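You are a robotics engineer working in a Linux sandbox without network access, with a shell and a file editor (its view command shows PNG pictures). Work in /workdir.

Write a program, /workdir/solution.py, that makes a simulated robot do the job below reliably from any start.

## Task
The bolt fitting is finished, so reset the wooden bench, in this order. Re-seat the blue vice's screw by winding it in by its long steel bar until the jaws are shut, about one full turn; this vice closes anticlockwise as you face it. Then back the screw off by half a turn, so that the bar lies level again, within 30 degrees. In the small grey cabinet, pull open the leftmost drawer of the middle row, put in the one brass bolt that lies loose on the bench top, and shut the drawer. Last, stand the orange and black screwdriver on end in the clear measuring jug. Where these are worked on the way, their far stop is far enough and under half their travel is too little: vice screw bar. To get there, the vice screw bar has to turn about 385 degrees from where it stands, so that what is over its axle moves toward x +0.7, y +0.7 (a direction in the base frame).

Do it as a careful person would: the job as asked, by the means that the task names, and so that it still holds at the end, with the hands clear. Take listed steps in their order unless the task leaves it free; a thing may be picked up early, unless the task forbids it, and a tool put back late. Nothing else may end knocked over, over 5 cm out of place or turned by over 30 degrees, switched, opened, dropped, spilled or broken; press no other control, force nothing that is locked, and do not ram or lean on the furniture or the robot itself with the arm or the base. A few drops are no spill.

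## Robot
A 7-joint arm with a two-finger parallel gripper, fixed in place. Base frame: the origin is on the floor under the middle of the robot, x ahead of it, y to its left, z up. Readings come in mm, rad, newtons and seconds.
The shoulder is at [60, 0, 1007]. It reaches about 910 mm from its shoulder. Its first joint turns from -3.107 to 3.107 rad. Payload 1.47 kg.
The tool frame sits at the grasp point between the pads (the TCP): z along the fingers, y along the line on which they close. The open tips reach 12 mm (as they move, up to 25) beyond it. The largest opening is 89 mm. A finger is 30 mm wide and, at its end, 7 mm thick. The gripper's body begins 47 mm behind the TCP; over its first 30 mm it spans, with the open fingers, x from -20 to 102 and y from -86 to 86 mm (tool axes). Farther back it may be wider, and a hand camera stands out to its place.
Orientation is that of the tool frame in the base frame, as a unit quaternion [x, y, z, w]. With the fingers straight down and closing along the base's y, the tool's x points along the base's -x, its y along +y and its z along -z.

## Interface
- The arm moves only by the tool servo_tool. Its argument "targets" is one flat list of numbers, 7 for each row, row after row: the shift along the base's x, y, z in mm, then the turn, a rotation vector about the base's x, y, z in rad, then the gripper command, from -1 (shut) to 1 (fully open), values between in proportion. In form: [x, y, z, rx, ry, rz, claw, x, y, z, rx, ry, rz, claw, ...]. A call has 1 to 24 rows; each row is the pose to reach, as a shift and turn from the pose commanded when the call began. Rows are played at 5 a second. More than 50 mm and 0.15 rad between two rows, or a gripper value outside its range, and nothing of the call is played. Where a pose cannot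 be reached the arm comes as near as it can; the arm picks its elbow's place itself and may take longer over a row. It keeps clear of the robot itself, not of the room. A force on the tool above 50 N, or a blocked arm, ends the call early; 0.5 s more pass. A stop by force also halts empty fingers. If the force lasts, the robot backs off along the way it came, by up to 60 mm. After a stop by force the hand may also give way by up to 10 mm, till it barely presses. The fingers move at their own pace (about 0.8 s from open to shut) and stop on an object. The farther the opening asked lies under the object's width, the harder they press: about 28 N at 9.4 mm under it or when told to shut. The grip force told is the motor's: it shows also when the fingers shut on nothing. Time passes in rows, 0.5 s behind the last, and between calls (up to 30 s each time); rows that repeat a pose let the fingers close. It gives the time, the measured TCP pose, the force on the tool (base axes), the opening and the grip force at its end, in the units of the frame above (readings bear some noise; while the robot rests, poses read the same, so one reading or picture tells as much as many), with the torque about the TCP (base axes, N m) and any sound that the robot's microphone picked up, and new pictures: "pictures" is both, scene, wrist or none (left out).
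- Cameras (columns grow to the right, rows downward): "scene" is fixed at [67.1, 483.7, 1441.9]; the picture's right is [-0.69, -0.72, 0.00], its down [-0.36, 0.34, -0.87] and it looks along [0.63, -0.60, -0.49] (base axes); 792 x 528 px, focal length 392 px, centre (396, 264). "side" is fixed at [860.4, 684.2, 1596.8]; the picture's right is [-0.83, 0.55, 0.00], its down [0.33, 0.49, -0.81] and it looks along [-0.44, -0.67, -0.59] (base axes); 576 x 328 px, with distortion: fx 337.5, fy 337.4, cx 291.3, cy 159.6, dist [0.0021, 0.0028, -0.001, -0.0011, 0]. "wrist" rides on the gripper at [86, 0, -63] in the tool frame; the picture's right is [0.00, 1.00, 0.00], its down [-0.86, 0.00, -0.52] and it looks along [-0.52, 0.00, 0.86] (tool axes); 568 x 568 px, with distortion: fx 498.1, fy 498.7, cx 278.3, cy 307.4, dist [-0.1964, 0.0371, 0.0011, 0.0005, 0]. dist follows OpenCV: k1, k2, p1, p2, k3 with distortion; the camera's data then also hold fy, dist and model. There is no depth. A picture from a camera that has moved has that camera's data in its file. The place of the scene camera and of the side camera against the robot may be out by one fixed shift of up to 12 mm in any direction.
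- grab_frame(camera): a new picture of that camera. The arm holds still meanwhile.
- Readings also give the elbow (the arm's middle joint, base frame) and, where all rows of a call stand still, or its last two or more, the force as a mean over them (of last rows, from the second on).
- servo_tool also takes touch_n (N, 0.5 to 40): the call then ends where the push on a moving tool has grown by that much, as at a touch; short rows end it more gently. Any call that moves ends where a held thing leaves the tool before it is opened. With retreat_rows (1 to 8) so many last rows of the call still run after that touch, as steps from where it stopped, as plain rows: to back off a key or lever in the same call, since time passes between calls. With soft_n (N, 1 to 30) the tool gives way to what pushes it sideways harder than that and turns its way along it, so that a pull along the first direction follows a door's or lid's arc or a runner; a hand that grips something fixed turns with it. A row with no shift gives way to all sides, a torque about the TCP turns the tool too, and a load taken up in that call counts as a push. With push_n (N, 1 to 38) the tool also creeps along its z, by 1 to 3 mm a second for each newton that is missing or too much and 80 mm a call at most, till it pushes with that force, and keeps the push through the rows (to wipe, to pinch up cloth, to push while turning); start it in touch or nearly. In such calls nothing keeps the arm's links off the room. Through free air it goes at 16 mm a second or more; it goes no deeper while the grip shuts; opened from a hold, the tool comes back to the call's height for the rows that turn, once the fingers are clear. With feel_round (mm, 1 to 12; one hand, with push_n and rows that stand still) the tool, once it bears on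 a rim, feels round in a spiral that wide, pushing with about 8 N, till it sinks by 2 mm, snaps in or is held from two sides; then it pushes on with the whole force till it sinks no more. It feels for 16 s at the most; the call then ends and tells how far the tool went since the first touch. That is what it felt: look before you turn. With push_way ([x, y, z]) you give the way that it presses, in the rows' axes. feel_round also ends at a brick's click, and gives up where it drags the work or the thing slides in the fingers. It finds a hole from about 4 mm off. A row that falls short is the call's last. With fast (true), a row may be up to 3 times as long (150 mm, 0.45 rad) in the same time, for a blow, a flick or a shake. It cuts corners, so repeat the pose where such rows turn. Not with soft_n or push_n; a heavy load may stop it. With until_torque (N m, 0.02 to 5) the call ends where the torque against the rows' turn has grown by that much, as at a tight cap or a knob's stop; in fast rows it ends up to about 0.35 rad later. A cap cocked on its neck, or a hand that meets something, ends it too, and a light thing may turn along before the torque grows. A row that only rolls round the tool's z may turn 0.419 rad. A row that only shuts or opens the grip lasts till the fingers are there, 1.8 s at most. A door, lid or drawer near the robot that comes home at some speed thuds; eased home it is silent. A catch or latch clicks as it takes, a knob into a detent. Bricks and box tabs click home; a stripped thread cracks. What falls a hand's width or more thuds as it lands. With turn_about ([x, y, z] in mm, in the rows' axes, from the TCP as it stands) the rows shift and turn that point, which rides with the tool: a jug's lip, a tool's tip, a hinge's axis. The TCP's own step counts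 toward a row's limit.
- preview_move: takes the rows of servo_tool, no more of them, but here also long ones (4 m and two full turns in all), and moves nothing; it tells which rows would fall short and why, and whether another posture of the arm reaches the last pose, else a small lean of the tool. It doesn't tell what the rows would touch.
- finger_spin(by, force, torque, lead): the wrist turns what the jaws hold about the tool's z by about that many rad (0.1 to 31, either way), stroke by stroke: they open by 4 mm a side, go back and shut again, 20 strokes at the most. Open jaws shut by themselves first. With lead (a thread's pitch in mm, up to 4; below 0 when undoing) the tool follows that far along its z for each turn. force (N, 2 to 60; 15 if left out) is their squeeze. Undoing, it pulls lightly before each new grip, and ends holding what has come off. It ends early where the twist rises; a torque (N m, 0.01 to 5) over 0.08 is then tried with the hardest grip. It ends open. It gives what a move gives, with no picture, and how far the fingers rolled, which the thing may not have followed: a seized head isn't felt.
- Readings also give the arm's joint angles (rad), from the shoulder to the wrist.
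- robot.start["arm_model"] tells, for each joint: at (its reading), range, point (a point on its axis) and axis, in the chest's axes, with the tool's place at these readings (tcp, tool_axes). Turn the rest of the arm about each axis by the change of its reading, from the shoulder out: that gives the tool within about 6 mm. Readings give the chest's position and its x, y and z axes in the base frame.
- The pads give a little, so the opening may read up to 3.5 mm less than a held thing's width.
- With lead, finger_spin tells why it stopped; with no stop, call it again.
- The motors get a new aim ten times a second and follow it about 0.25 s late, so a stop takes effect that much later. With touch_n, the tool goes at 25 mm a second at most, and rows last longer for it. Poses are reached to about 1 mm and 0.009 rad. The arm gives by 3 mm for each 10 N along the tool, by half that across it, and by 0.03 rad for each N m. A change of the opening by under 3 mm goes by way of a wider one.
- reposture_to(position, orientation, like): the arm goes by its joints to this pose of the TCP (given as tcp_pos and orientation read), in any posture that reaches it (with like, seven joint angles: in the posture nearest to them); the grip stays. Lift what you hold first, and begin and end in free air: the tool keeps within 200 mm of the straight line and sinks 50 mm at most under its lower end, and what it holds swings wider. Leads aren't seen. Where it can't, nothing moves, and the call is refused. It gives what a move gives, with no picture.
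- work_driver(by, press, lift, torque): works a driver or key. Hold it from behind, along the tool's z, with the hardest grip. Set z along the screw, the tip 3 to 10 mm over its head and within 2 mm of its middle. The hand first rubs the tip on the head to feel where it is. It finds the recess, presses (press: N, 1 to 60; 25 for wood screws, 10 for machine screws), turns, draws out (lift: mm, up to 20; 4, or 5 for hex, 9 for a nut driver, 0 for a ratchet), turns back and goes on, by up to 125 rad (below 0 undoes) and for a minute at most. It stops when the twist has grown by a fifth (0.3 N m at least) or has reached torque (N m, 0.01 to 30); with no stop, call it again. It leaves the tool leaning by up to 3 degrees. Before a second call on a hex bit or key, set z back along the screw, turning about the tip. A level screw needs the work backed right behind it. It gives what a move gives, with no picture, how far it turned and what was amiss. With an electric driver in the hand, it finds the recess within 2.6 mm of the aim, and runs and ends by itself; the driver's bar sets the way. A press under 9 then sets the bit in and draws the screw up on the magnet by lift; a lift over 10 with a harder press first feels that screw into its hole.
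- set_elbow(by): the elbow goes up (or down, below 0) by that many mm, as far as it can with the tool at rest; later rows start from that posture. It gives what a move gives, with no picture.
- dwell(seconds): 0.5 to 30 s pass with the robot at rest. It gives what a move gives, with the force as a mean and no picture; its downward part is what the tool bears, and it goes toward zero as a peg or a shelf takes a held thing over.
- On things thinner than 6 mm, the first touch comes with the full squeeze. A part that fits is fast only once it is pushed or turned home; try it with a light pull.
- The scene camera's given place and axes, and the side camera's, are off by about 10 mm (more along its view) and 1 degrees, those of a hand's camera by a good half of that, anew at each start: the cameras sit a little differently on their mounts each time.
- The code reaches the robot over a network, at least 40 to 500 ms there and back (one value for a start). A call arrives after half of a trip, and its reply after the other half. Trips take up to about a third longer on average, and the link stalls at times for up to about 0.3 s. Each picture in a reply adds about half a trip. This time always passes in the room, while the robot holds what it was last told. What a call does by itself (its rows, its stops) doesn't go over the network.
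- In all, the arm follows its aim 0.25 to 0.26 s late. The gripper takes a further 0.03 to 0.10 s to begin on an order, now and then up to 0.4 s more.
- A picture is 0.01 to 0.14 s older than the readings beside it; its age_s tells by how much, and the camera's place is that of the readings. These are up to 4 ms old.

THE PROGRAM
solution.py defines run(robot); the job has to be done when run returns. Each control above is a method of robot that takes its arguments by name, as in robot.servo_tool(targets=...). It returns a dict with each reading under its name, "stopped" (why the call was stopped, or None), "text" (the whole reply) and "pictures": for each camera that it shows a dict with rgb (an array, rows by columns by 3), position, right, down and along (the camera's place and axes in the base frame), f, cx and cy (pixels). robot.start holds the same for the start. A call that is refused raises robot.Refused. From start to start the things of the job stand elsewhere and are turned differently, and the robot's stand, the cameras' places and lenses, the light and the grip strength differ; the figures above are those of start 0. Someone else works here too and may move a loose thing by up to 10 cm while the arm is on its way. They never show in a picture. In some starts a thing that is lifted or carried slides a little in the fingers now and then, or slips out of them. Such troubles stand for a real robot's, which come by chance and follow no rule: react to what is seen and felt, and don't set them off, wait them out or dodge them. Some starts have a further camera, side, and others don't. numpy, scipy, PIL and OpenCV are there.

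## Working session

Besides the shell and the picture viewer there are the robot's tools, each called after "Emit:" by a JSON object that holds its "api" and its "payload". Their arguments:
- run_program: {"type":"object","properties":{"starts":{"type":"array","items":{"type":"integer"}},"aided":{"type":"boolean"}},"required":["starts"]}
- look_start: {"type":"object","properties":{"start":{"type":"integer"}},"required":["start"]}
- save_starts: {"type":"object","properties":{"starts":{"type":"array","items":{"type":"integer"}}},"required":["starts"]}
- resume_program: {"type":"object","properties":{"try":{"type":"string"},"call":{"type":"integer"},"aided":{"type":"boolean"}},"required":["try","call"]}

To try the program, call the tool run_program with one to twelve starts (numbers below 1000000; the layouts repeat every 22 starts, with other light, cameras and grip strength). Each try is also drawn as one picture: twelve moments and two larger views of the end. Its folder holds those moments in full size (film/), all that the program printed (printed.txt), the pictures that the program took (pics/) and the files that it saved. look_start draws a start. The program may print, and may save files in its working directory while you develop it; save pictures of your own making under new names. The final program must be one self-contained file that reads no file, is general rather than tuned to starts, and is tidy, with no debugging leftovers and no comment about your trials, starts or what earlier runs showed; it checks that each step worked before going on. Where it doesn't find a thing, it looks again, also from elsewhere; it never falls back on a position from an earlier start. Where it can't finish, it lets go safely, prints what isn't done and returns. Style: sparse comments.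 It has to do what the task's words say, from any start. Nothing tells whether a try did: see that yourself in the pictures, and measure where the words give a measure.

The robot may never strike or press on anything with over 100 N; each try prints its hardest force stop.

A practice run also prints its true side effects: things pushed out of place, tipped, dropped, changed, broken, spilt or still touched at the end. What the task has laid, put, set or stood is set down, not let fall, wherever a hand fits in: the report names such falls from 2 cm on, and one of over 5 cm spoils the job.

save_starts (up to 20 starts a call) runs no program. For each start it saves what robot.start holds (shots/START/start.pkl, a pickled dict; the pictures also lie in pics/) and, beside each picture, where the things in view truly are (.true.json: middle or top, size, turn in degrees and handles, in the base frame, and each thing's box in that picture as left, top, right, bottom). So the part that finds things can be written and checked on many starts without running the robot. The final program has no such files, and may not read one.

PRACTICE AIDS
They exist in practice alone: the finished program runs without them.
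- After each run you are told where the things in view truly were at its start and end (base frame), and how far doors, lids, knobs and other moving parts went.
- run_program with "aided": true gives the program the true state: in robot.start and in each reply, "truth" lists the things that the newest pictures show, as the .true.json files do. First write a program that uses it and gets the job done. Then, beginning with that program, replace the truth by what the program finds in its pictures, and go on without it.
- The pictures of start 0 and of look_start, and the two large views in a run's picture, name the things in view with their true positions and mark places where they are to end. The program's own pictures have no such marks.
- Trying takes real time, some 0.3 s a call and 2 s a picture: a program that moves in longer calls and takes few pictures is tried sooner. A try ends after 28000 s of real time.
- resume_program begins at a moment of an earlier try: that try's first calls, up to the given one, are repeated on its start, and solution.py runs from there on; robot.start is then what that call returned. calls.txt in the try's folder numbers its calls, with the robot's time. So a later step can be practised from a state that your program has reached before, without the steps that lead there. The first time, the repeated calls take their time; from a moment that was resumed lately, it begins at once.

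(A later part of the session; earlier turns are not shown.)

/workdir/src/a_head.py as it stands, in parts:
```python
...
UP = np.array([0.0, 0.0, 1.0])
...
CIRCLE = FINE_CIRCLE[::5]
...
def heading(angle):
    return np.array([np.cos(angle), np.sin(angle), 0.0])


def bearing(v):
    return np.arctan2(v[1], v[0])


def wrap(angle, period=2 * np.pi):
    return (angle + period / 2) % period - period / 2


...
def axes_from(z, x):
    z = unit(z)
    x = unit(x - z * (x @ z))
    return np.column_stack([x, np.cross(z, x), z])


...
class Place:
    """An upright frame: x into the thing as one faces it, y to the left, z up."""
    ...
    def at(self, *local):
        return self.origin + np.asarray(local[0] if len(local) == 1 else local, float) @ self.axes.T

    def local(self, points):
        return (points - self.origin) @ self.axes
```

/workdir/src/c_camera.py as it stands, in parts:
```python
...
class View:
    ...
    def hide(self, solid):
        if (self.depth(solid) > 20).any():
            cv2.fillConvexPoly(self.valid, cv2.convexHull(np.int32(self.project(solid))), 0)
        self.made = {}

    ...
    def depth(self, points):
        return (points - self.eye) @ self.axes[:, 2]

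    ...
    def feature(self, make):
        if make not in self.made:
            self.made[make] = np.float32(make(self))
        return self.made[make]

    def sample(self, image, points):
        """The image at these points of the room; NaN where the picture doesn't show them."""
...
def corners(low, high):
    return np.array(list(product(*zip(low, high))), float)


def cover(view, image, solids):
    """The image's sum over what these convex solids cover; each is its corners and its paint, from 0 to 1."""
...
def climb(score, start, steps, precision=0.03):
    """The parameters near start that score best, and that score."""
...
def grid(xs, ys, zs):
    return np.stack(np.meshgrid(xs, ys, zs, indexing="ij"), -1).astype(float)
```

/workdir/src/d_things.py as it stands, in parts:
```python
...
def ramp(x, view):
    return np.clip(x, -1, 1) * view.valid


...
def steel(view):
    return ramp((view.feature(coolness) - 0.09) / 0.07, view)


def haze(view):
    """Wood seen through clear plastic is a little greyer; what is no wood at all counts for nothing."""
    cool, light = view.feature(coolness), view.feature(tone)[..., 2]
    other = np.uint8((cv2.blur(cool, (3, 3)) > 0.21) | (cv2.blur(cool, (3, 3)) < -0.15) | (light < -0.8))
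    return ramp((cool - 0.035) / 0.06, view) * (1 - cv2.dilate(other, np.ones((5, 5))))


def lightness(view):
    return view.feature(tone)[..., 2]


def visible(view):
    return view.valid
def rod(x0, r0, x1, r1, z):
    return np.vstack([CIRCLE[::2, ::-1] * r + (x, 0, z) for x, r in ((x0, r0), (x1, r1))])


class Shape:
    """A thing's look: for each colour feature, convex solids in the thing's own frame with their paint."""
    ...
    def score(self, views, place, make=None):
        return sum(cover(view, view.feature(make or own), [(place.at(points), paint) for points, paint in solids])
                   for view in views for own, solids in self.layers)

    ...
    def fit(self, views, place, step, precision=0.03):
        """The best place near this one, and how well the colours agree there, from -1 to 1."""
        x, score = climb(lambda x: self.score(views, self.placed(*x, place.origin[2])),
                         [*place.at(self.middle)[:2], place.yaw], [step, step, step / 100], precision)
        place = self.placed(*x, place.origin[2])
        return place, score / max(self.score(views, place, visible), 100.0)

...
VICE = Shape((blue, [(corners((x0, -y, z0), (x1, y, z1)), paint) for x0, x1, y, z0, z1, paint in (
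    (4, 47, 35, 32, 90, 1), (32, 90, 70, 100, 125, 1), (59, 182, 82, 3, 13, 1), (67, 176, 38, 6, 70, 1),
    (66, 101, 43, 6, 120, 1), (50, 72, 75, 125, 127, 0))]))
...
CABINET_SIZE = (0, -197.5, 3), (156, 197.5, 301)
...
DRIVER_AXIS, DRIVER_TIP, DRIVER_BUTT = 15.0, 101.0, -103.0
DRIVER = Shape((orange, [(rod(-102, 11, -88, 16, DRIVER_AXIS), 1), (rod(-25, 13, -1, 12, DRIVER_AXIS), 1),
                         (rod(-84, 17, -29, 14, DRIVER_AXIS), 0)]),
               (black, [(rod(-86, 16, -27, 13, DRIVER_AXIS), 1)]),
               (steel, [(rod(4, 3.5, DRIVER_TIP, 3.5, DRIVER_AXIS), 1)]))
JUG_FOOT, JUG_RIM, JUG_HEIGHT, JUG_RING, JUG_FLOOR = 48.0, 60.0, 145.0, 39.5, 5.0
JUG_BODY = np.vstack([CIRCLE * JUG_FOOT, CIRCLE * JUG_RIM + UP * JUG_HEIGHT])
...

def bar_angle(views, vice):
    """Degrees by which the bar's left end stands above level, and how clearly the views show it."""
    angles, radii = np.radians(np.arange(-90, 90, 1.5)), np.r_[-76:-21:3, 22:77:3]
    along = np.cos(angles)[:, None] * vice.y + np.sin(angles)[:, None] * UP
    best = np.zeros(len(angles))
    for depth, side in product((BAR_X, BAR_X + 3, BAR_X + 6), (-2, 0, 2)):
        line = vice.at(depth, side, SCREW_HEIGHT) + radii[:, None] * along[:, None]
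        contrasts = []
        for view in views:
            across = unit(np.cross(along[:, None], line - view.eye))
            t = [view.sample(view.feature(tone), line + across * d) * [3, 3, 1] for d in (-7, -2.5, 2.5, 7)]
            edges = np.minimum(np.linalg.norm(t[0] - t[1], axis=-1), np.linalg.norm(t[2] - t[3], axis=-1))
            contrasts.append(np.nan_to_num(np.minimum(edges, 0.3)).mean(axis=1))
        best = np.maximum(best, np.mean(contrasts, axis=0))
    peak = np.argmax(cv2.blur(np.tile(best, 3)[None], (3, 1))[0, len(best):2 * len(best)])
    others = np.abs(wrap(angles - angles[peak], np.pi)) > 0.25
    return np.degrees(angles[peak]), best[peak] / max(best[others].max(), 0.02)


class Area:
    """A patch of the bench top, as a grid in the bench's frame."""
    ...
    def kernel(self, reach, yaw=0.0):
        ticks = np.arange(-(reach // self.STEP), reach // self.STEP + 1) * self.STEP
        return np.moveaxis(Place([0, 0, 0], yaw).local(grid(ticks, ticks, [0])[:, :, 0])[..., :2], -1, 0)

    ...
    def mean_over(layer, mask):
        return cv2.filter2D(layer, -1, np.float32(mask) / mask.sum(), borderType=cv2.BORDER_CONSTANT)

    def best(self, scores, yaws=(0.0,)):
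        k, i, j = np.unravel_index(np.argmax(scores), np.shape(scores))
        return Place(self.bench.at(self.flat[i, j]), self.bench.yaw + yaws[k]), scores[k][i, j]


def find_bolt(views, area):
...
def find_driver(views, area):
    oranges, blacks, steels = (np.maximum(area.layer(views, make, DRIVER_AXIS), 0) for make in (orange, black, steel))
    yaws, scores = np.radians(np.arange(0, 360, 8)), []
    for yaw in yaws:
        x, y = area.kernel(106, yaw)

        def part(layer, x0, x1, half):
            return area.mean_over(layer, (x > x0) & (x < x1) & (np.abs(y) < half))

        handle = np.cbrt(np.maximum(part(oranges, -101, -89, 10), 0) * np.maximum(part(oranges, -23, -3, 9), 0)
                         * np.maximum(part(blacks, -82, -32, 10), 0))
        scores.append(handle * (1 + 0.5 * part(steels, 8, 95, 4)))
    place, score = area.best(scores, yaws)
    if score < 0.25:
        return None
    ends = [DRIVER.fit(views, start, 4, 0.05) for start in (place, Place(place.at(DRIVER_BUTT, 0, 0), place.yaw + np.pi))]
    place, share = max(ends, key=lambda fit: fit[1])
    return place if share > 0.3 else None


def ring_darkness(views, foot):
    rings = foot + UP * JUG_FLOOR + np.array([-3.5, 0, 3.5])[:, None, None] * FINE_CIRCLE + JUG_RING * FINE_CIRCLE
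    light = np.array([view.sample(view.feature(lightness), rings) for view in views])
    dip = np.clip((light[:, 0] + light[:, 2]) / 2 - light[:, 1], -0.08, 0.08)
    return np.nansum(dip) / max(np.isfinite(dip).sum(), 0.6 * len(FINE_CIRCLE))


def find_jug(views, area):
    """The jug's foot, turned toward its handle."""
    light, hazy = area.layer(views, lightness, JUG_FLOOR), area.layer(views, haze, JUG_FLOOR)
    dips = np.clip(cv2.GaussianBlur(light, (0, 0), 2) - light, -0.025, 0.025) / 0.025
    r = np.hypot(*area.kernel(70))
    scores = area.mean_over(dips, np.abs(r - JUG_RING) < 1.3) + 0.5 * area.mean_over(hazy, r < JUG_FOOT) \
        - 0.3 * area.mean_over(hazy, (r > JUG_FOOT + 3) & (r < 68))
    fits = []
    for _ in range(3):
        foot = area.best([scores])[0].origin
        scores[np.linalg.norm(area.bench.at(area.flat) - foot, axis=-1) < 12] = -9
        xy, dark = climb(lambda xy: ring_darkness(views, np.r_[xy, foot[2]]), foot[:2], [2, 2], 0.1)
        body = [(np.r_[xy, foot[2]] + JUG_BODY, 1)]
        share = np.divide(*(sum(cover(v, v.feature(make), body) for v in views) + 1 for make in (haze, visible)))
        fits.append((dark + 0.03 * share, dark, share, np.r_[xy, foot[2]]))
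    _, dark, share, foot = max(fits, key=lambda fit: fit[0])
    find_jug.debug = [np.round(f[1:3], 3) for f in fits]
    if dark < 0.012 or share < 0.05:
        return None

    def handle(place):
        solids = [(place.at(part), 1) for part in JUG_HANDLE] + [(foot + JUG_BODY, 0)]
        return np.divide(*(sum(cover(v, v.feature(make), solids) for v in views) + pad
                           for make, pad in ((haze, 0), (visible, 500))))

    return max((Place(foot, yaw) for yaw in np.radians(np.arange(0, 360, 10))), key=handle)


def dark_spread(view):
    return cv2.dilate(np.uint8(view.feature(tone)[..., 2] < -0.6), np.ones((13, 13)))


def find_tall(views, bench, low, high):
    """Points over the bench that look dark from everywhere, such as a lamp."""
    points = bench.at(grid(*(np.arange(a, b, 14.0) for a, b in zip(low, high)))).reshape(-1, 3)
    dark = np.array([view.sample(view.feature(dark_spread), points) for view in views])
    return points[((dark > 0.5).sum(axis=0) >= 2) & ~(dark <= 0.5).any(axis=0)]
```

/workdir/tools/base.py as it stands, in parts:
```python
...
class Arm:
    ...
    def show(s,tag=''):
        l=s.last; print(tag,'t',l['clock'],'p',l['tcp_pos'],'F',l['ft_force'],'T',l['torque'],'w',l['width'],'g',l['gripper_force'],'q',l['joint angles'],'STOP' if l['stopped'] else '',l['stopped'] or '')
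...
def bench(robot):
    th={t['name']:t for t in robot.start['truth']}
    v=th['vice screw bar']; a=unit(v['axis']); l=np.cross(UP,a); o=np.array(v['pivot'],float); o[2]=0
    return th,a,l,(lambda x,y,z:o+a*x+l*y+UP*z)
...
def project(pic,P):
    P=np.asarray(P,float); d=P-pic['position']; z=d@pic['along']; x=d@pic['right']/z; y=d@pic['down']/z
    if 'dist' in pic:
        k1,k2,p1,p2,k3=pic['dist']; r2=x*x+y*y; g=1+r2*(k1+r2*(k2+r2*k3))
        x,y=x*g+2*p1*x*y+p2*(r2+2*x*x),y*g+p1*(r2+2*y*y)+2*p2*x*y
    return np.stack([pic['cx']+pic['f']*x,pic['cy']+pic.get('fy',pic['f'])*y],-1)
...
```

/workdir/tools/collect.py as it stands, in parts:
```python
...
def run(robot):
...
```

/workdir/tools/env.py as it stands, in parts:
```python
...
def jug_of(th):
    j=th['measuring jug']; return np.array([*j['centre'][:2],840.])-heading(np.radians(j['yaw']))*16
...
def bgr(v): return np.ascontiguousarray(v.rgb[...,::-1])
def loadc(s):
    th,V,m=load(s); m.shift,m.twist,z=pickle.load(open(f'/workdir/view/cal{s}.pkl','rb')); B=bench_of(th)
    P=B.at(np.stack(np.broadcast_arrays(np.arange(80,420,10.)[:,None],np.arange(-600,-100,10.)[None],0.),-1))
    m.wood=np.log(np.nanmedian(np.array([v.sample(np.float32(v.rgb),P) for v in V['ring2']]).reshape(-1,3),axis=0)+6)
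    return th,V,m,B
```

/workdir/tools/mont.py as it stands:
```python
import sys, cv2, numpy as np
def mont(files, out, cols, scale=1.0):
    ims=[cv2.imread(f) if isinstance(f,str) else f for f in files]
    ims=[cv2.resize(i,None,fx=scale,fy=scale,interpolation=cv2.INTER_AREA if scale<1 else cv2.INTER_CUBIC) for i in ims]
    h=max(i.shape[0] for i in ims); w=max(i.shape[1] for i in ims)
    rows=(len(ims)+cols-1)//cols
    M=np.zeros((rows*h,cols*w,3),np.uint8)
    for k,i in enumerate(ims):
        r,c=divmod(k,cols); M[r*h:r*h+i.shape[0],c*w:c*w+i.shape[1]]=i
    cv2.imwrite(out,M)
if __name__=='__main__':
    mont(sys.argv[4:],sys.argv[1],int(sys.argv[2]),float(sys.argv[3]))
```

```bash
cd /workdir; ls . src tools view | head -60; ls -la runs/012_start26 runs/011_start1; ls /tmp/*.py; ls shots/0/pics
```

```text
.:
pics
runs
shots
solution.py
src
start0
tools
view

src:
a_head.py
b_motion.py
c_camera.py
d_things.py

tools:
base.py
collect.py
dat.py
env.py
mont.py
ortho.py
showlog.py
summ.py

view:
cal1.pkl
cal10.pkl
cal14.pkl
cal19.pkl
cal20.pkl
cal23.pkl
cal26.pkl
cal33.pkl
cal39.pkl
cal6.pkl
cal9.pkl
m1.png
m2.png
runs/011_start1:
total 20032
drwxr-xr-x  2 agent agent     4096 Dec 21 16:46 .
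drwxr-xr-x 21 agent agent     4096 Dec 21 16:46 ..
-rw-r--r--  1 agent agent     1313 Jan  1  1970 calls.txt
-rw-r--r--  1 agent agent 19285366 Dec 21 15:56 data.pkl
-rw-r--r--  1 agent agent  1183442 Jan  1  1970 film.png
-rw-r--r--  1 agent agent     1039 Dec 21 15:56 printed.txt
-rw-r--r--  1 agent agent    21796 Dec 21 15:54 solution.py

runs/012_start26:
total 19212
drwxr-xr-x  2 agent agent     4096 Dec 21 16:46 .
drwxr-xr-x 21 agent agent     4096 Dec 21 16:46 ..
-rw-r--r--  1 agent agent     1038 Jan  1  1970 calls.txt
-rw-r--r--  1 agent agent 18317767 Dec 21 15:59 data.pkl
-rw-r--r--  1 agent agent  1304932 Jan  1  1970 film.png
-rw-r--r--  1 agent agent     1497 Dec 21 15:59 out.txt
-rw-r--r--  1 agent agent      196 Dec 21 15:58 printed.txt
-rw-r--r--  1 agent agent    21924 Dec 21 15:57 solution.py
/tmp/t1.py
/tmp/t2.py
/tmp/t3.py
/tmp/t4.py
/tmp/t5.py
/tmp/t6.py
000_scene.json
000_scene.png
000_scene.true.json
000_side.json
000_side.png
000_side.true.json
000_wrist.json
000_wrist.png
000_wrist.true.json
```

```bash
cd /workdir; cat > /tmp/t7.py <<'E'
exec(open('/workdir/tools/env.py').read())
def crop(v,P,mm,im=None,n=300):
    c=v.project(P); sc=n/(mm*480/v.depth(P)); im=bgr(v) if im is None else im
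    return cv2.warpAffine(im,np.float32([[sc,0,n/2-c[0]*sc],[0,sc,n/2-c[1]*sc]]),(n,n),flags=cv2.INTER_CUBIC)
def fm(v,f): return cv2.cvtColor(np.uint8(v.feature(f)*127+128),8)
ims=[]
for s in (23,1):
    th,V,m,B=loadc(s); J=jug_of(th)+UP*60
    ims+=[crop(v,J,260) for v in (V['ring2'][1],V['jug'][0],V['jug'][1])]+[crop(V['ring2'][1],J,260,fm(V['ring2'][1],haze))]
for s in (10,14):
    th,V,m,B=loadc(s); c=np.array(th['cross screwdriver']['centre'],float); print(B.local(c))
    vs=[v for v in V['ring1']+V['ring2'] if np.isfinite(v.sample(v.valid,c[None])).all()]; print(len(vs))
    for v in vs[:2]: ims+=[crop(v,c,260),crop(v,c,260,np.dstack([fm(v,f)[...,0] for f in (steel,black,orange)]))]
mont(ims,'/workdir/view/m1.png',4,1)
E
python /tmp/t7.py
```

```text
[ 195.87 -505.58   15.  ]
4
[ 335.17 -285.67   15.  ]
5
```

View /workdir/view/m1.png

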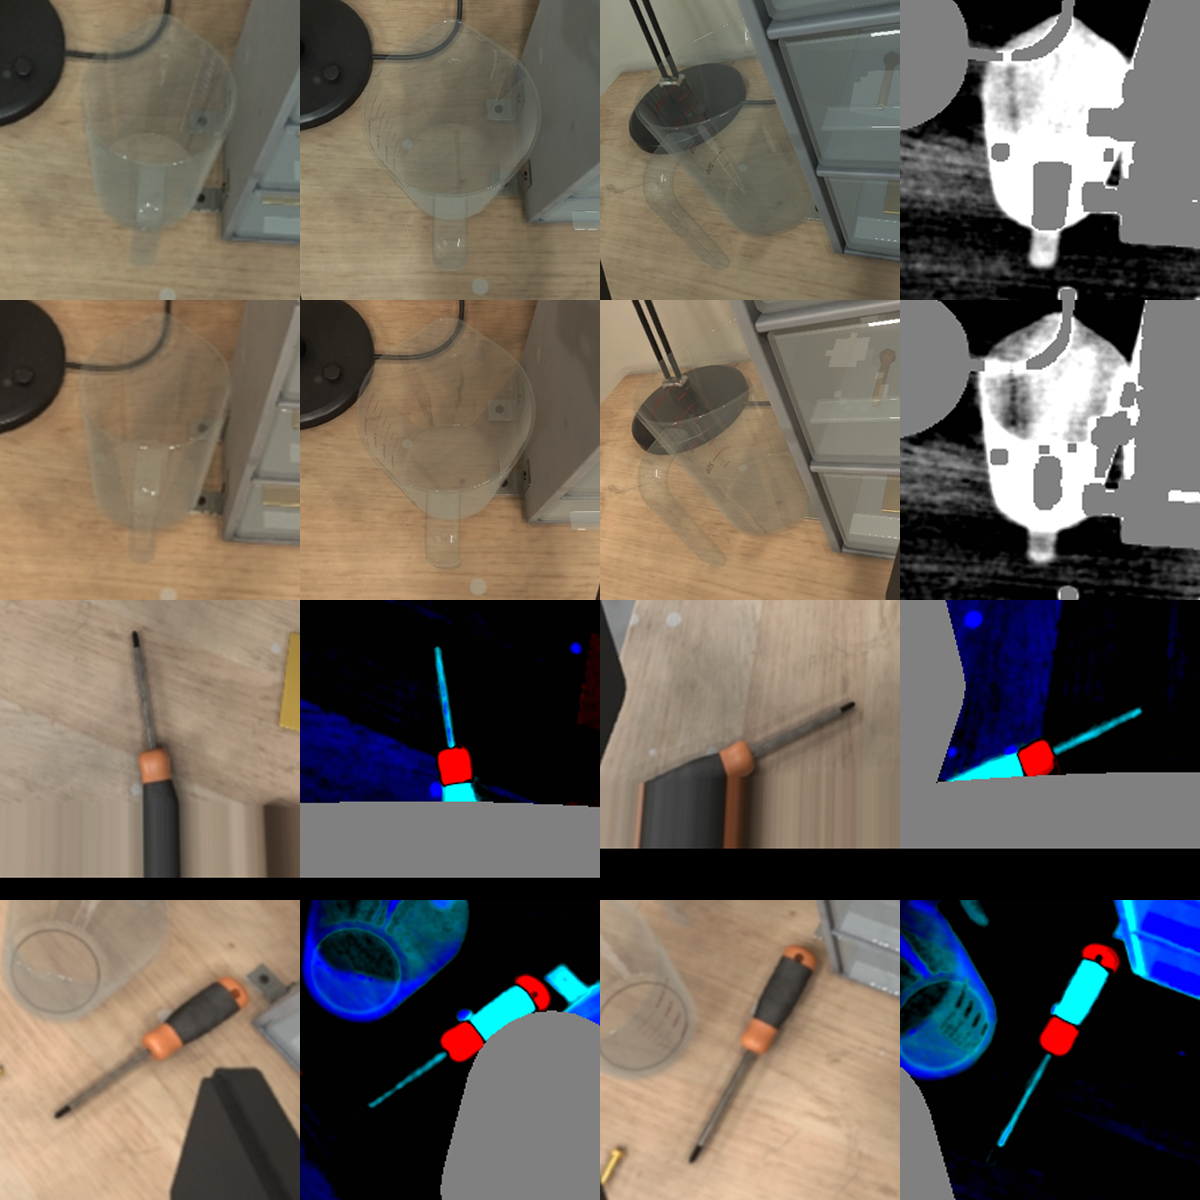

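```bash
cd /workdir; python - <<'E'
s=open('src/d_things.py').read()
i=s.index('def haze'); j=s.index('def lightness')
s=s[:i]+'''def on_wood(view):
    cool, light = cv2.blur(view.feature(coolness), (3, 3)), view.feature(tone)[..., 2]
    return view.valid * cv2.erode(np.uint8((cool < 0.25) & (cool > -0.13) & (light > -0.75)), np.ones((5, 5)))


def haze(view):
    """Wood seen through clear plastic is a little greyer than the wood round it."""
    cool, wood = np.minimum(view.feature(coolness), 0.13), view.feature(on_wood)
    around = cv2.GaussianBlur(cool * wood, (0, 0), 14) / (cv2.GaussianBlur(wood, (0, 0), 14) + 1e-3)
    return np.clip((cool - 0.7 * around - 0.012) / 0.025, -1, 1) * wood


'''+s[j:]
s=s.replace('''def lightness(view):
    return view.feature(tone)[..., 2]


''','')
i=s.index('def ring_darkness'); j=s.index('def dark_spread')
s=s[:i]+'''def find_jug(views, area):
    """The jug's foot, turned toward its handle."""
    r, scores, fits = np.hypot(*area.kernel(80)), 0, []
    for z in (10, 70, 130):
        layer, radius = area.layer(views, haze, z), np.interp(z, (0, JUG_HEIGHT), (JUG_FOOT, JUG_RIM))
        scores += area.mean_over(layer, r < radius) - 0.7 * area.mean_over(layer, (r > radius) & (r < radius + 20))
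    for _ in range(3):
        place = area.best([scores])[0]
        scores[np.linalg.norm(area.bench.at(area.flat) - place.origin, axis=-1) < 50] = -9
        foot = JUG_BODY.fit(views, place, 10, 0.15)[0].origin
        place = max((Place(foot, yaw) for yaw in np.radians(np.arange(0, 360, 15))), key=lambda p: JUG.score(views, p))
        place = JUG.fit(views, place, 4, 0.1)[0]
        fits.append((outline_contrast(views, place), place))
    find_jug.debug = [round(f[0], 2) for f in fits]
    contrast, place = max(fits, key=lambda fit: fit[0])
    return place if contrast > 0.0 else None


def outline_contrast(views, jug):
    """How much hazier it is just inside the jug's outline than just outside it, from -2 to 2."""
    def sums(make):
        return np.diff([sum(cover(v, v.feature(make), [(jug.at(jug_body(grown)), 1)]) for v in views)
                        for grown in (-9, -1, 1, 9)])[::2]

    inside, outside = sums(haze) / np.maximum(sums(on_wood), 0.5 * sums(visible) + 1500)
    return inside - outside


'''+s[j:]
i=s.index('JUG_FOOT, JUG_RIM'); j=s.index('def bar_angle')
s=s[:i]+'''JUG_FOOT, JUG_RIM, JUG_HEIGHT, JUG_FLOOR = 48.5, 60.0, 145.0, 5.0


def jug_body(grown=0.0):
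    return np.vstack([CIRCLE * (JUG_FOOT + grown), CIRCLE * (JUG_RIM + grown) + UP * JUG_HEIGHT])


JUG_BODY = Shape((haze, [(jug_body(), 1)]))
JUG = Shape((haze, [(jug_body(), 1), (corners((58, -11, 126), (92, 11, 142)), 1),
                    (corners((88, -11, 28), (102, 11, 130)), 1),
                    (np.array([(-72, 0, 145), (-45, -38, 145), (-45, 38, 145), (-58, 0, 112)]), 1)]))


'''+s[j:]
s=s.replace('''    place, share = max(ends, key=lambda fit: fit[1])
''','''    find_driver.debug = [(round(score, 2), round(e[1], 2), round(DRIVER.score(views, e[0]))) for e in ends]
    place, share = max(ends, key=lambda fit: DRIVER.score(views, fit[0]))
''')
open('src/d_things.py','w').write(s)
E
cat > /tmp/t6.py <<'E'
exec(open('/workdir/tools/env.py').read())
def err(p,T,per=2*np.pi): return None if p is None else np.r_[T.local(p.origin)[:2], np.degrees(wrap(p.yaw-T.yaw,per))].round(1)
for s in [23,1,26,6,14,39,20,9]:
    th,V,m,B=loadc(s); t=time.time(); vs=V['ring1']+V['ring2']; C=Place(B.at(432,-520,0),B.yaw)
    for v in sum(V.values(),[]):
        v.hide(C.at(corners(*CABINET_SIZE))); [v.hide(B.at(p)) for p,_ in VICE.layers[0][1]]
    A=Area(B,(60,-900),(640,130))
    sd=th['cross screwdriver']; c=np.array(sd['centre'],float); S=Place([*c[:2],840],bearing(c-sd['handles'][0]))
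    yaw=np.radians(th['measuring jug']['yaw']); J=Place(jug_of(th)+heading(yaw)*1.5,yaw); T=Place(B.at(197,-219,0),B.yaw)
    o=[]
    for w in (vs,V['jug'][:1],V['jug'][1:],V['bolt']): o+=[err(find_jug(w,A),J),find_jug.debug]
    print(s,'jug',*o,round(time.time()-t,1))
    if s in (14,39,20): print('   sd',err(find_driver(vs,A),S),find_driver.debug)
E
time python /tmp/t6.py 2>&1 | grep -v -i "warn\|nanmean" | sed 's/np.float[0-9]*(\([^)]*\))/\1/g; s/array//g; s/  */ /g'
```

```text
23 jug [-1.9 0. 0.2] [1.45, 1.45, 1.45] [-2.3 -0.4 -0.5] [1.35, 1.35, 1.35] [-2.3 -2.2 -3.6] [1.17, 1.17, 1.18] [ -3. 0.1 -173.4] [0.67, 1.33, 1.33] 5.4
1 jug [ -3.5 -1.6 -177.7] [1.25, 1.25, 1.25] [-3.6 -2.5 -0. ] [1.37, 1.37, 1.37] [-4.3 -5.3 -3.6] [1.24, 1.24, 0.24] [ 354.7 143.7 -107.5] [0.42, 0.45, 0.42] 4.0
26 jug [0.4 1.6 1.2] [1.47, 1.47, 1.47] [0.7 1.5 0.7] [1.42, 1.42, 1.42] [0.7 2.7 3.4] [0.12, 1.52, 0.05] [ 1. 2. 45.7] [1.87, 1.87, 0.23] 3.7
6 jug [-0.6 0.5 2.2] [1.58, 0.19, 1.58] [-1. 1. 1.4] [0.19, 1.46, 0.17] [ 1. 2.4 123.7] [0.1, 0.08, 1.45] [ 0.1 0.1 -168. ] [1.27, 0.24, 0.75] 4.4
14 jug [-0.9 -0.5 0.8] [1.57, 1.57, 1.57] [-1. -0.2 0.8] [0.32, 1.35, 0.18] [ 70.6 161.6 150.6] [0.1, 0.29, 0.13] [-0.5 -0.3 44.4] [1.85, 1.85, 0.19] 3.5
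 sd [-1. 0.1 -0.2] [(0.95, 0.34, 3653), (0.95, 0.35, 3336)]
39 jug [-0.2 -0.8 1.6] [1.58, 1.58, 1.58] [-0.6 -0.6 0.8] [0.27, 1.33, 0.05] [182.1 264. -2.2] [0.09, 0.07, 0.09] [-0.2 -0.7 0.7] [1.84, 1.84, 1.84] 3.8
 sd [-106.4 -2.1 -179.6] [(0.96, 0.31, 1542), (0.96, 0.53, 2488)]
20 jug [ 1. -1.5 3. ] [1.43, 1.43, 1.42] [ 0.7 -1.4 0.9] [1.28, 1.28, 1.29] [170.4 216.5 148.4] [0.12, 0.15, 0.1] [ 1. -1.5 0.9] [1.89, 1.89, 0.25] 3.1
 sd [-0.3 -1.2 -0.1] [(0.99, 0.46, 3550), (0.99, 0.59, 3003)]
9 jug [ 0.4 -1.1 0.9] [1.5, 1.5, 0.19] [ 0.3 -1. 0.8] [1.34, 1.34, 0.24] [180.7 265.7 -3.3] [0.1, 0.1, 0.05] [ 1. -0.8 46. ] [1.8, 0.25, 1.8] 3.8
real	1m8.413s
user	1m8.158s
sys	0m2.995s
```

```bash
cd /workdir; python - <<'E'
s=open('src/d_things.py').read()
s=s.replace('''    return ramp((view.feature(coolness) - 0.09) / 0.07, view)
''','''    """Thin things that are darker and greyer than what is round them."""
    mark = view.feature(coolness) - 0.5 * view.feature(tone)[..., 2]
    return ramp((mark - cv2.GaussianBlur(mark, (0, 0), 8) - 0.03) / 0.08, view)
''')
s=s.replace("(steel, [(rod(4, 3.5, DRIVER_TIP, 3.5, DRIVER_AXIS), 1)])","(steel, [(rod(8, 3, DRIVER_TIP, 3, DRIVER_AXIS), 1)])")
s=s.replace('''    return place if contrast > 0.0 else None
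''','''    return place if contrast > 0.85 else None


def handle_ways(views, jug):
    """Every way in which the jug's handle may point, for all that the views show."""
    places = [Place(jug.origin, jug.yaw + d) for d in np.radians(np.arange(0, 360, 20))]
    scores = np.array([JUG.score(views, place) for place in places])
    return [place for place, score in zip(places, scores) if score >= (scores.max() + np.median(scores)) / 2]
''')
open('src/d_things.py','w').write(s)
E
cat > /tmp/t6.py <<'E'
exec(open('/workdir/tools/env.py').read())
def err(p,T,per=2*np.pi): return None if p is None else np.r_[T.local(p.origin)[:2], np.degrees(wrap(p.yaw-T.yaw,per))].round(1)
ims=[]
for s in [23,1,26,6,14,39,20,9]:
    th,V,m,B=loadc(s); t=time.time(); vs=V['ring1']+V['ring2']; C=Place(B.at(432,-520,0),B.yaw)
    if s in (1,26,14,20):
        tall=B.local(find_tall(vs,B,(100,-1100,60),(760,150,560)))
        for ax in ((0,2),(1,0)):
            im=np.zeros((330,640,3),np.uint8)
            for p in tall: 
                q=(p[0]/2,320-p[2]/2) if ax[0]==0 else ((150-p[1])/2,380-p[0]/2)
                if ax[0]==1 or p[1]>-330: cv2.circle(im,np.int32(q),2,(255,int(p[2]/2.2),0),-1)
            ims.append(im)
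    for v in sum(V.values(),[]):
        v.hide(C.at(corners(*CABINET_SIZE))); [v.hide(B.at(p)) for p,_ in VICE.layers[0][1]]
    A=Area(B,(60,-900),(640,130))
    sd=th['cross screwdriver']; c=np.array(sd['centre'],float); S=Place([*c[:2],840],bearing(c-sd['handles'][0]))
    yaw=np.radians(th['measuring jug']['yaw']); J=Place(jug_of(th)+heading(yaw)*1.5,yaw); T=Place(B.at(197,-219,0),B.yaw)
    o=[]
    for w in (vs,V['jug'][:1]):
        j=find_jug(w,A); o+=[[round(err(p,J)[2]) for p in handle_ways(w,j)]]
    print(s,'jug',*o,'sd',err(find_driver(vs,A),S),find_driver.debug,err(find_driver(V['sd'],A),S),find_driver.debug)
mont(ims,'/workdir/view/m1.png',2,.8)
E
time python /tmp/t6.py 2>&1 | grep -v -i "warn\|nanmean" | sed 's/np.float[0-9]*(\([^)]*\))/\1/g; s/array//g; s/  */ /g'
```

```text
23 jug [0, 60, 80, 100, 120] [0] sd [-0.1 -0.1 0.2] [(1.19, 0.65, 7765), (1.19, 0.41, 4631)] [ 0.8 -0.2 -0.7] [(1.21, 0.76, 7412), (1.21, 0.59, 5015)]
1 jug [-178, -158, 2, 162] [0] sd [-0.2 0.9 -0.8] [(1.24, 0.64, 7916), (1.24, 0.37, 4850)] [-0.2 1. -0.7] [(1.16, 0.74, 6957), (1.16, 0.59, 4753)]
26 jug [1, 21, 41] [1] sd [ 0.7 0.7 -1.8] [(1.26, 0.6, 7021), (1.26, 0.32, 3760)] [-0.1 1.5 -1. ] [(1.25, 0.82, 7301), (1.25, 0.58, 4559)]
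6 jug [2] [1, 161, -179] sd [-0.8 -1.2 -0.9] [(1.02, 0.67, 7204), (1.02, 0.34, 3140)] [-0.1 -1.8 -1.3] [(1.12, 0.72, 6965), (1.12, 0.46, 4425)]
14 jug [1] [1] sd [-0.8 0.2 -0.1] [(1.31, 0.66, 6747), (1.31, 0.36, 3411)] [-1.1 0.1 0.1] [(1.18, 0.76, 6854), (1.18, 0.49, 4177)]
39 jug [2] [1] sd [ 2. -0.2 0.7] [(1.17, 0.56, 2714), (1.17, 0.31, 1433)] [ 1.1 -0.5 -0.8] [(1.1, 0.76, 7411), (1.1, 0.55, 4849)]
20 jug [3] [1] sd [-0.4 -2.1 -1.1] [(1.21, 0.74, 5430), (1.21, 0.6, 3006)] [-0.1 -2.7 -1.3] [(1.08, 0.73, 7547), (1.08, 0.45, 4256)]
9 jug [1, 21, 41] [1] sd [ 1.2 -1. -2.2] [(1.27, 0.71, 8311), (1.27, 0.43, 5356)] [0.6 0.7 0.1] [(1.14, 0.72, 6602), (1.14, 0.46, 4029)]
real	3m6.327s
user	3m8.158s
sys	0m2.507s
```

View /workdir/view/m1.png

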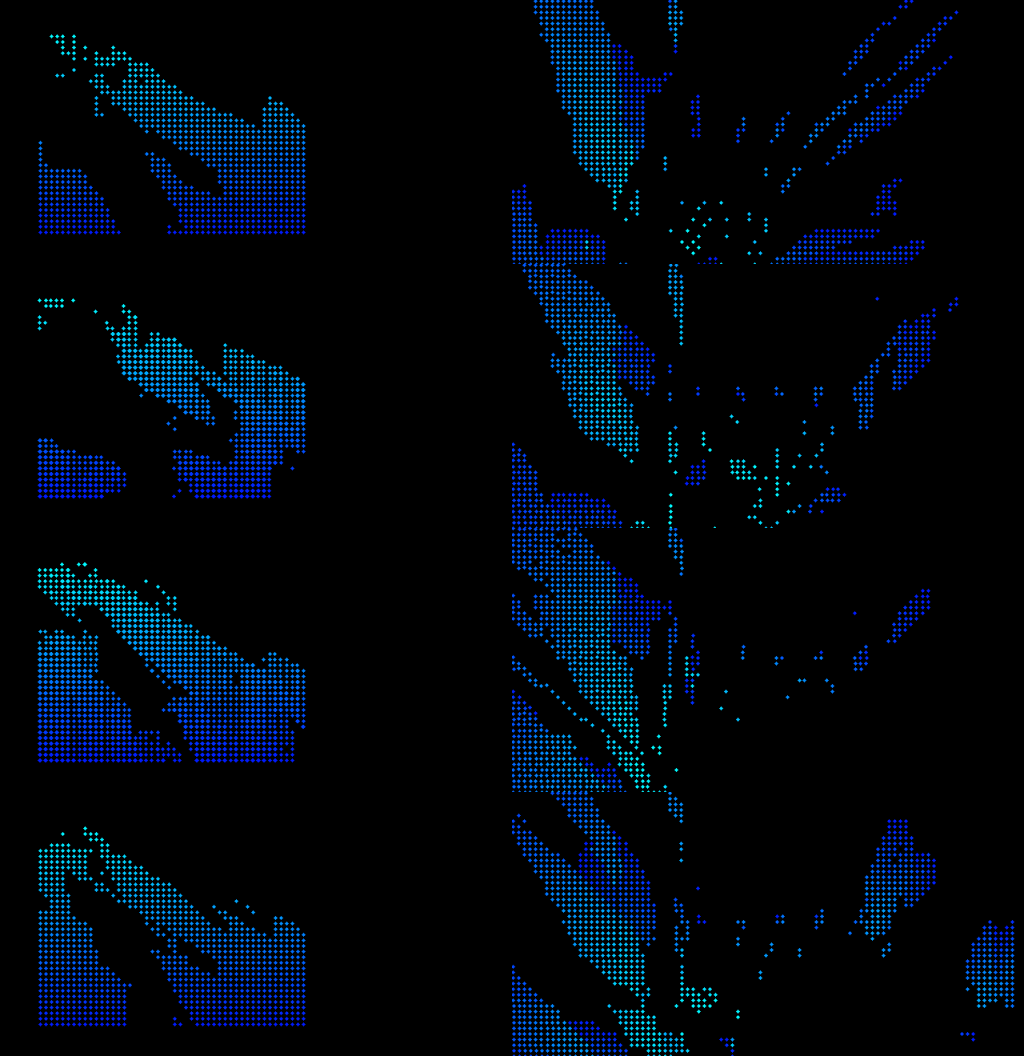

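```bash
cd /workdir; python - <<'E'
s=open('src/d_things.py').read()
i=s.index('def dark_spread')
s=s[:i]+'''def gloom(view):
    cool = cv2.blur(view.feature(coolness), (5, 5))
    dark = np.minimum((-0.4 - view.feature(tone)[..., 2]) / 0.15, np.minimum(0.65 - cool, cool - 0.12) / 0.08)
    return ramp(cv2.morphologyEx(dark, cv2.MORPH_OPEN, np.ones((9, 9))), view)


def gloom_spread(view):
    return cv2.blur(view.feature(gloom), (51, 51))


def find_lamp(views, bench, low, high):
    """Points on the shade of a dark lamp over the bench, if there is one."""
    def shade(x, shares=(0, 0.6, 1)):
        axes = axes_from(x[3:] - x[:3], bench.x)
        return np.vstack([x[:3] + (x[3:] - x[:3]) * s + CIRCLE @ axes.T * np.interp(s, (0, 0.7, 1), (66, 34, 28))
                          for s in shares])

    def score(x, make=gloom):
        return sum(cover(view, view.feature(make), [(shade(x), 1)]) for view in views)

    points = bench.at(grid(*(np.arange(a, b, 16.0) for a, b in zip(low, high)))).reshape(-1, 3)
    votes = np.array([view.sample(view.feature(gloom_spread), points) for view in views])
    votes = np.nansum(np.minimum(votes, 3 * votes), axis=0)
    middle = points[np.argmax(votes)]
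    x = np.r_[middle - UP * 40, middle + UP * 70]
    for step in (20, 8):
        x, best = climb(score, x, [step] * 6, 0.1)
    find_lamp.debug = x, votes.max(), best / score(x, visible), shade(x)
    return shade(x, np.linspace(0, 1, 8)) if votes.max() > 1.2 and best > 0.3 * score(x, visible) else None
'''
open('src/d_things.py','w').write(s)
E
cat > /tmp/t8.py <<'E'
exec(open('/workdir/tools/env.py').read())
ims=[]
for s in [23,1,26,6,14,39,20,9,10,19]:
    th,V,m,B=loadc(s); t=time.time(); vs=V['ring1']+V['ring2']
    r=find_lamp(vs,B,(200,-900,250),(620,150,500)); x,vo,sh,P=find_lamp.debug
    print(s,r is not None,B.local(x[:3]).round(),B.local(x[3:]).round(),round(vo,1),round(sh,2),round(time.time()-t,1))
    if s in (1,26,20):
        for v in V['ring2'][:3]+V['ring1'][1:2]:
            im=bgr(v); cv2.polylines(im,[cv2.convexHull(np.int32(v.project(P)))],True,(0,255,255),1); ims.append(im)
mont(ims,'/workdir/view/m1.png',4,.45)
import cProfile,pstats
A=Area(B,(60,-900),(640,130))
cProfile.run('find_driver(vs,A);find_bolt(vs,A);find_jug(vs,A)','/tmp/prof'); pstats.Stats('/tmp/prof').sort_stats('tottime').print_stats(6)
E
time python /tmp/t8.py 2>&1 | grep -v -i "warn\|nanmean\|^$" | sed 's/np.float[0-9]*(\([^)]*\))/\1/g; s/array//g; s/  */ /g'
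```

```text
23 True [410. -89. 349.] [341. -56. 372.] 4.5 0.61 2.1
1 True [388. -78. 329.] [425. -78. 423.] 3.7 0.74 1.9
26 True [388. -80. 335.] [419. -83. 429.] 4.7 0.73 2.2
6 True [374. -91. 339.] [442. -61. 405.] 4.5 0.69 1.4
14 True [386. -82. 337.] [410. -83. 421.] 3.4 0.71 1.7
39 True [388. -81. 333.] [418. -83. 424.] 4.2 0.65 1.5
20 True [387. -85. 340.] [408. -90. 420.] 3.6 0.72 0.8
9 True [389. -84. 336.] [413. -88. 422.] 5.3 0.79 1.4
10 True [385. -63. 385.] [ 417. -122. 317.] 4.9 0.72 1.4
19 True [386. -80. 333.] [416. -81. 424.] 4.0 0.7 1.5
Mon Dec 21 16:53:06 2026 /tmp/prof
 324615 function calls (324527 primitive calls) in 17.347 seconds
 Ordered by: internal time
 List reduced from 187 to 6 due to restriction <6>
 ncalls tottime percall cumtime percall filename:lineno(function)
 222 13.164 0.059 13.164 0.059 {filter2D}
 5616 0.815 0.000 1.018 0.000 <string>:465(project)
 5552 0.585 0.000 1.697 0.000 <string>:574(cover)
 24 0.403 0.017 0.403 0.017 {GaussianBlur}
 11764 0.235 0.000 0.252 0.000 <string>:66(at)
real	0m38.709s
user	0m38.840s
sys	0m2.636s
```

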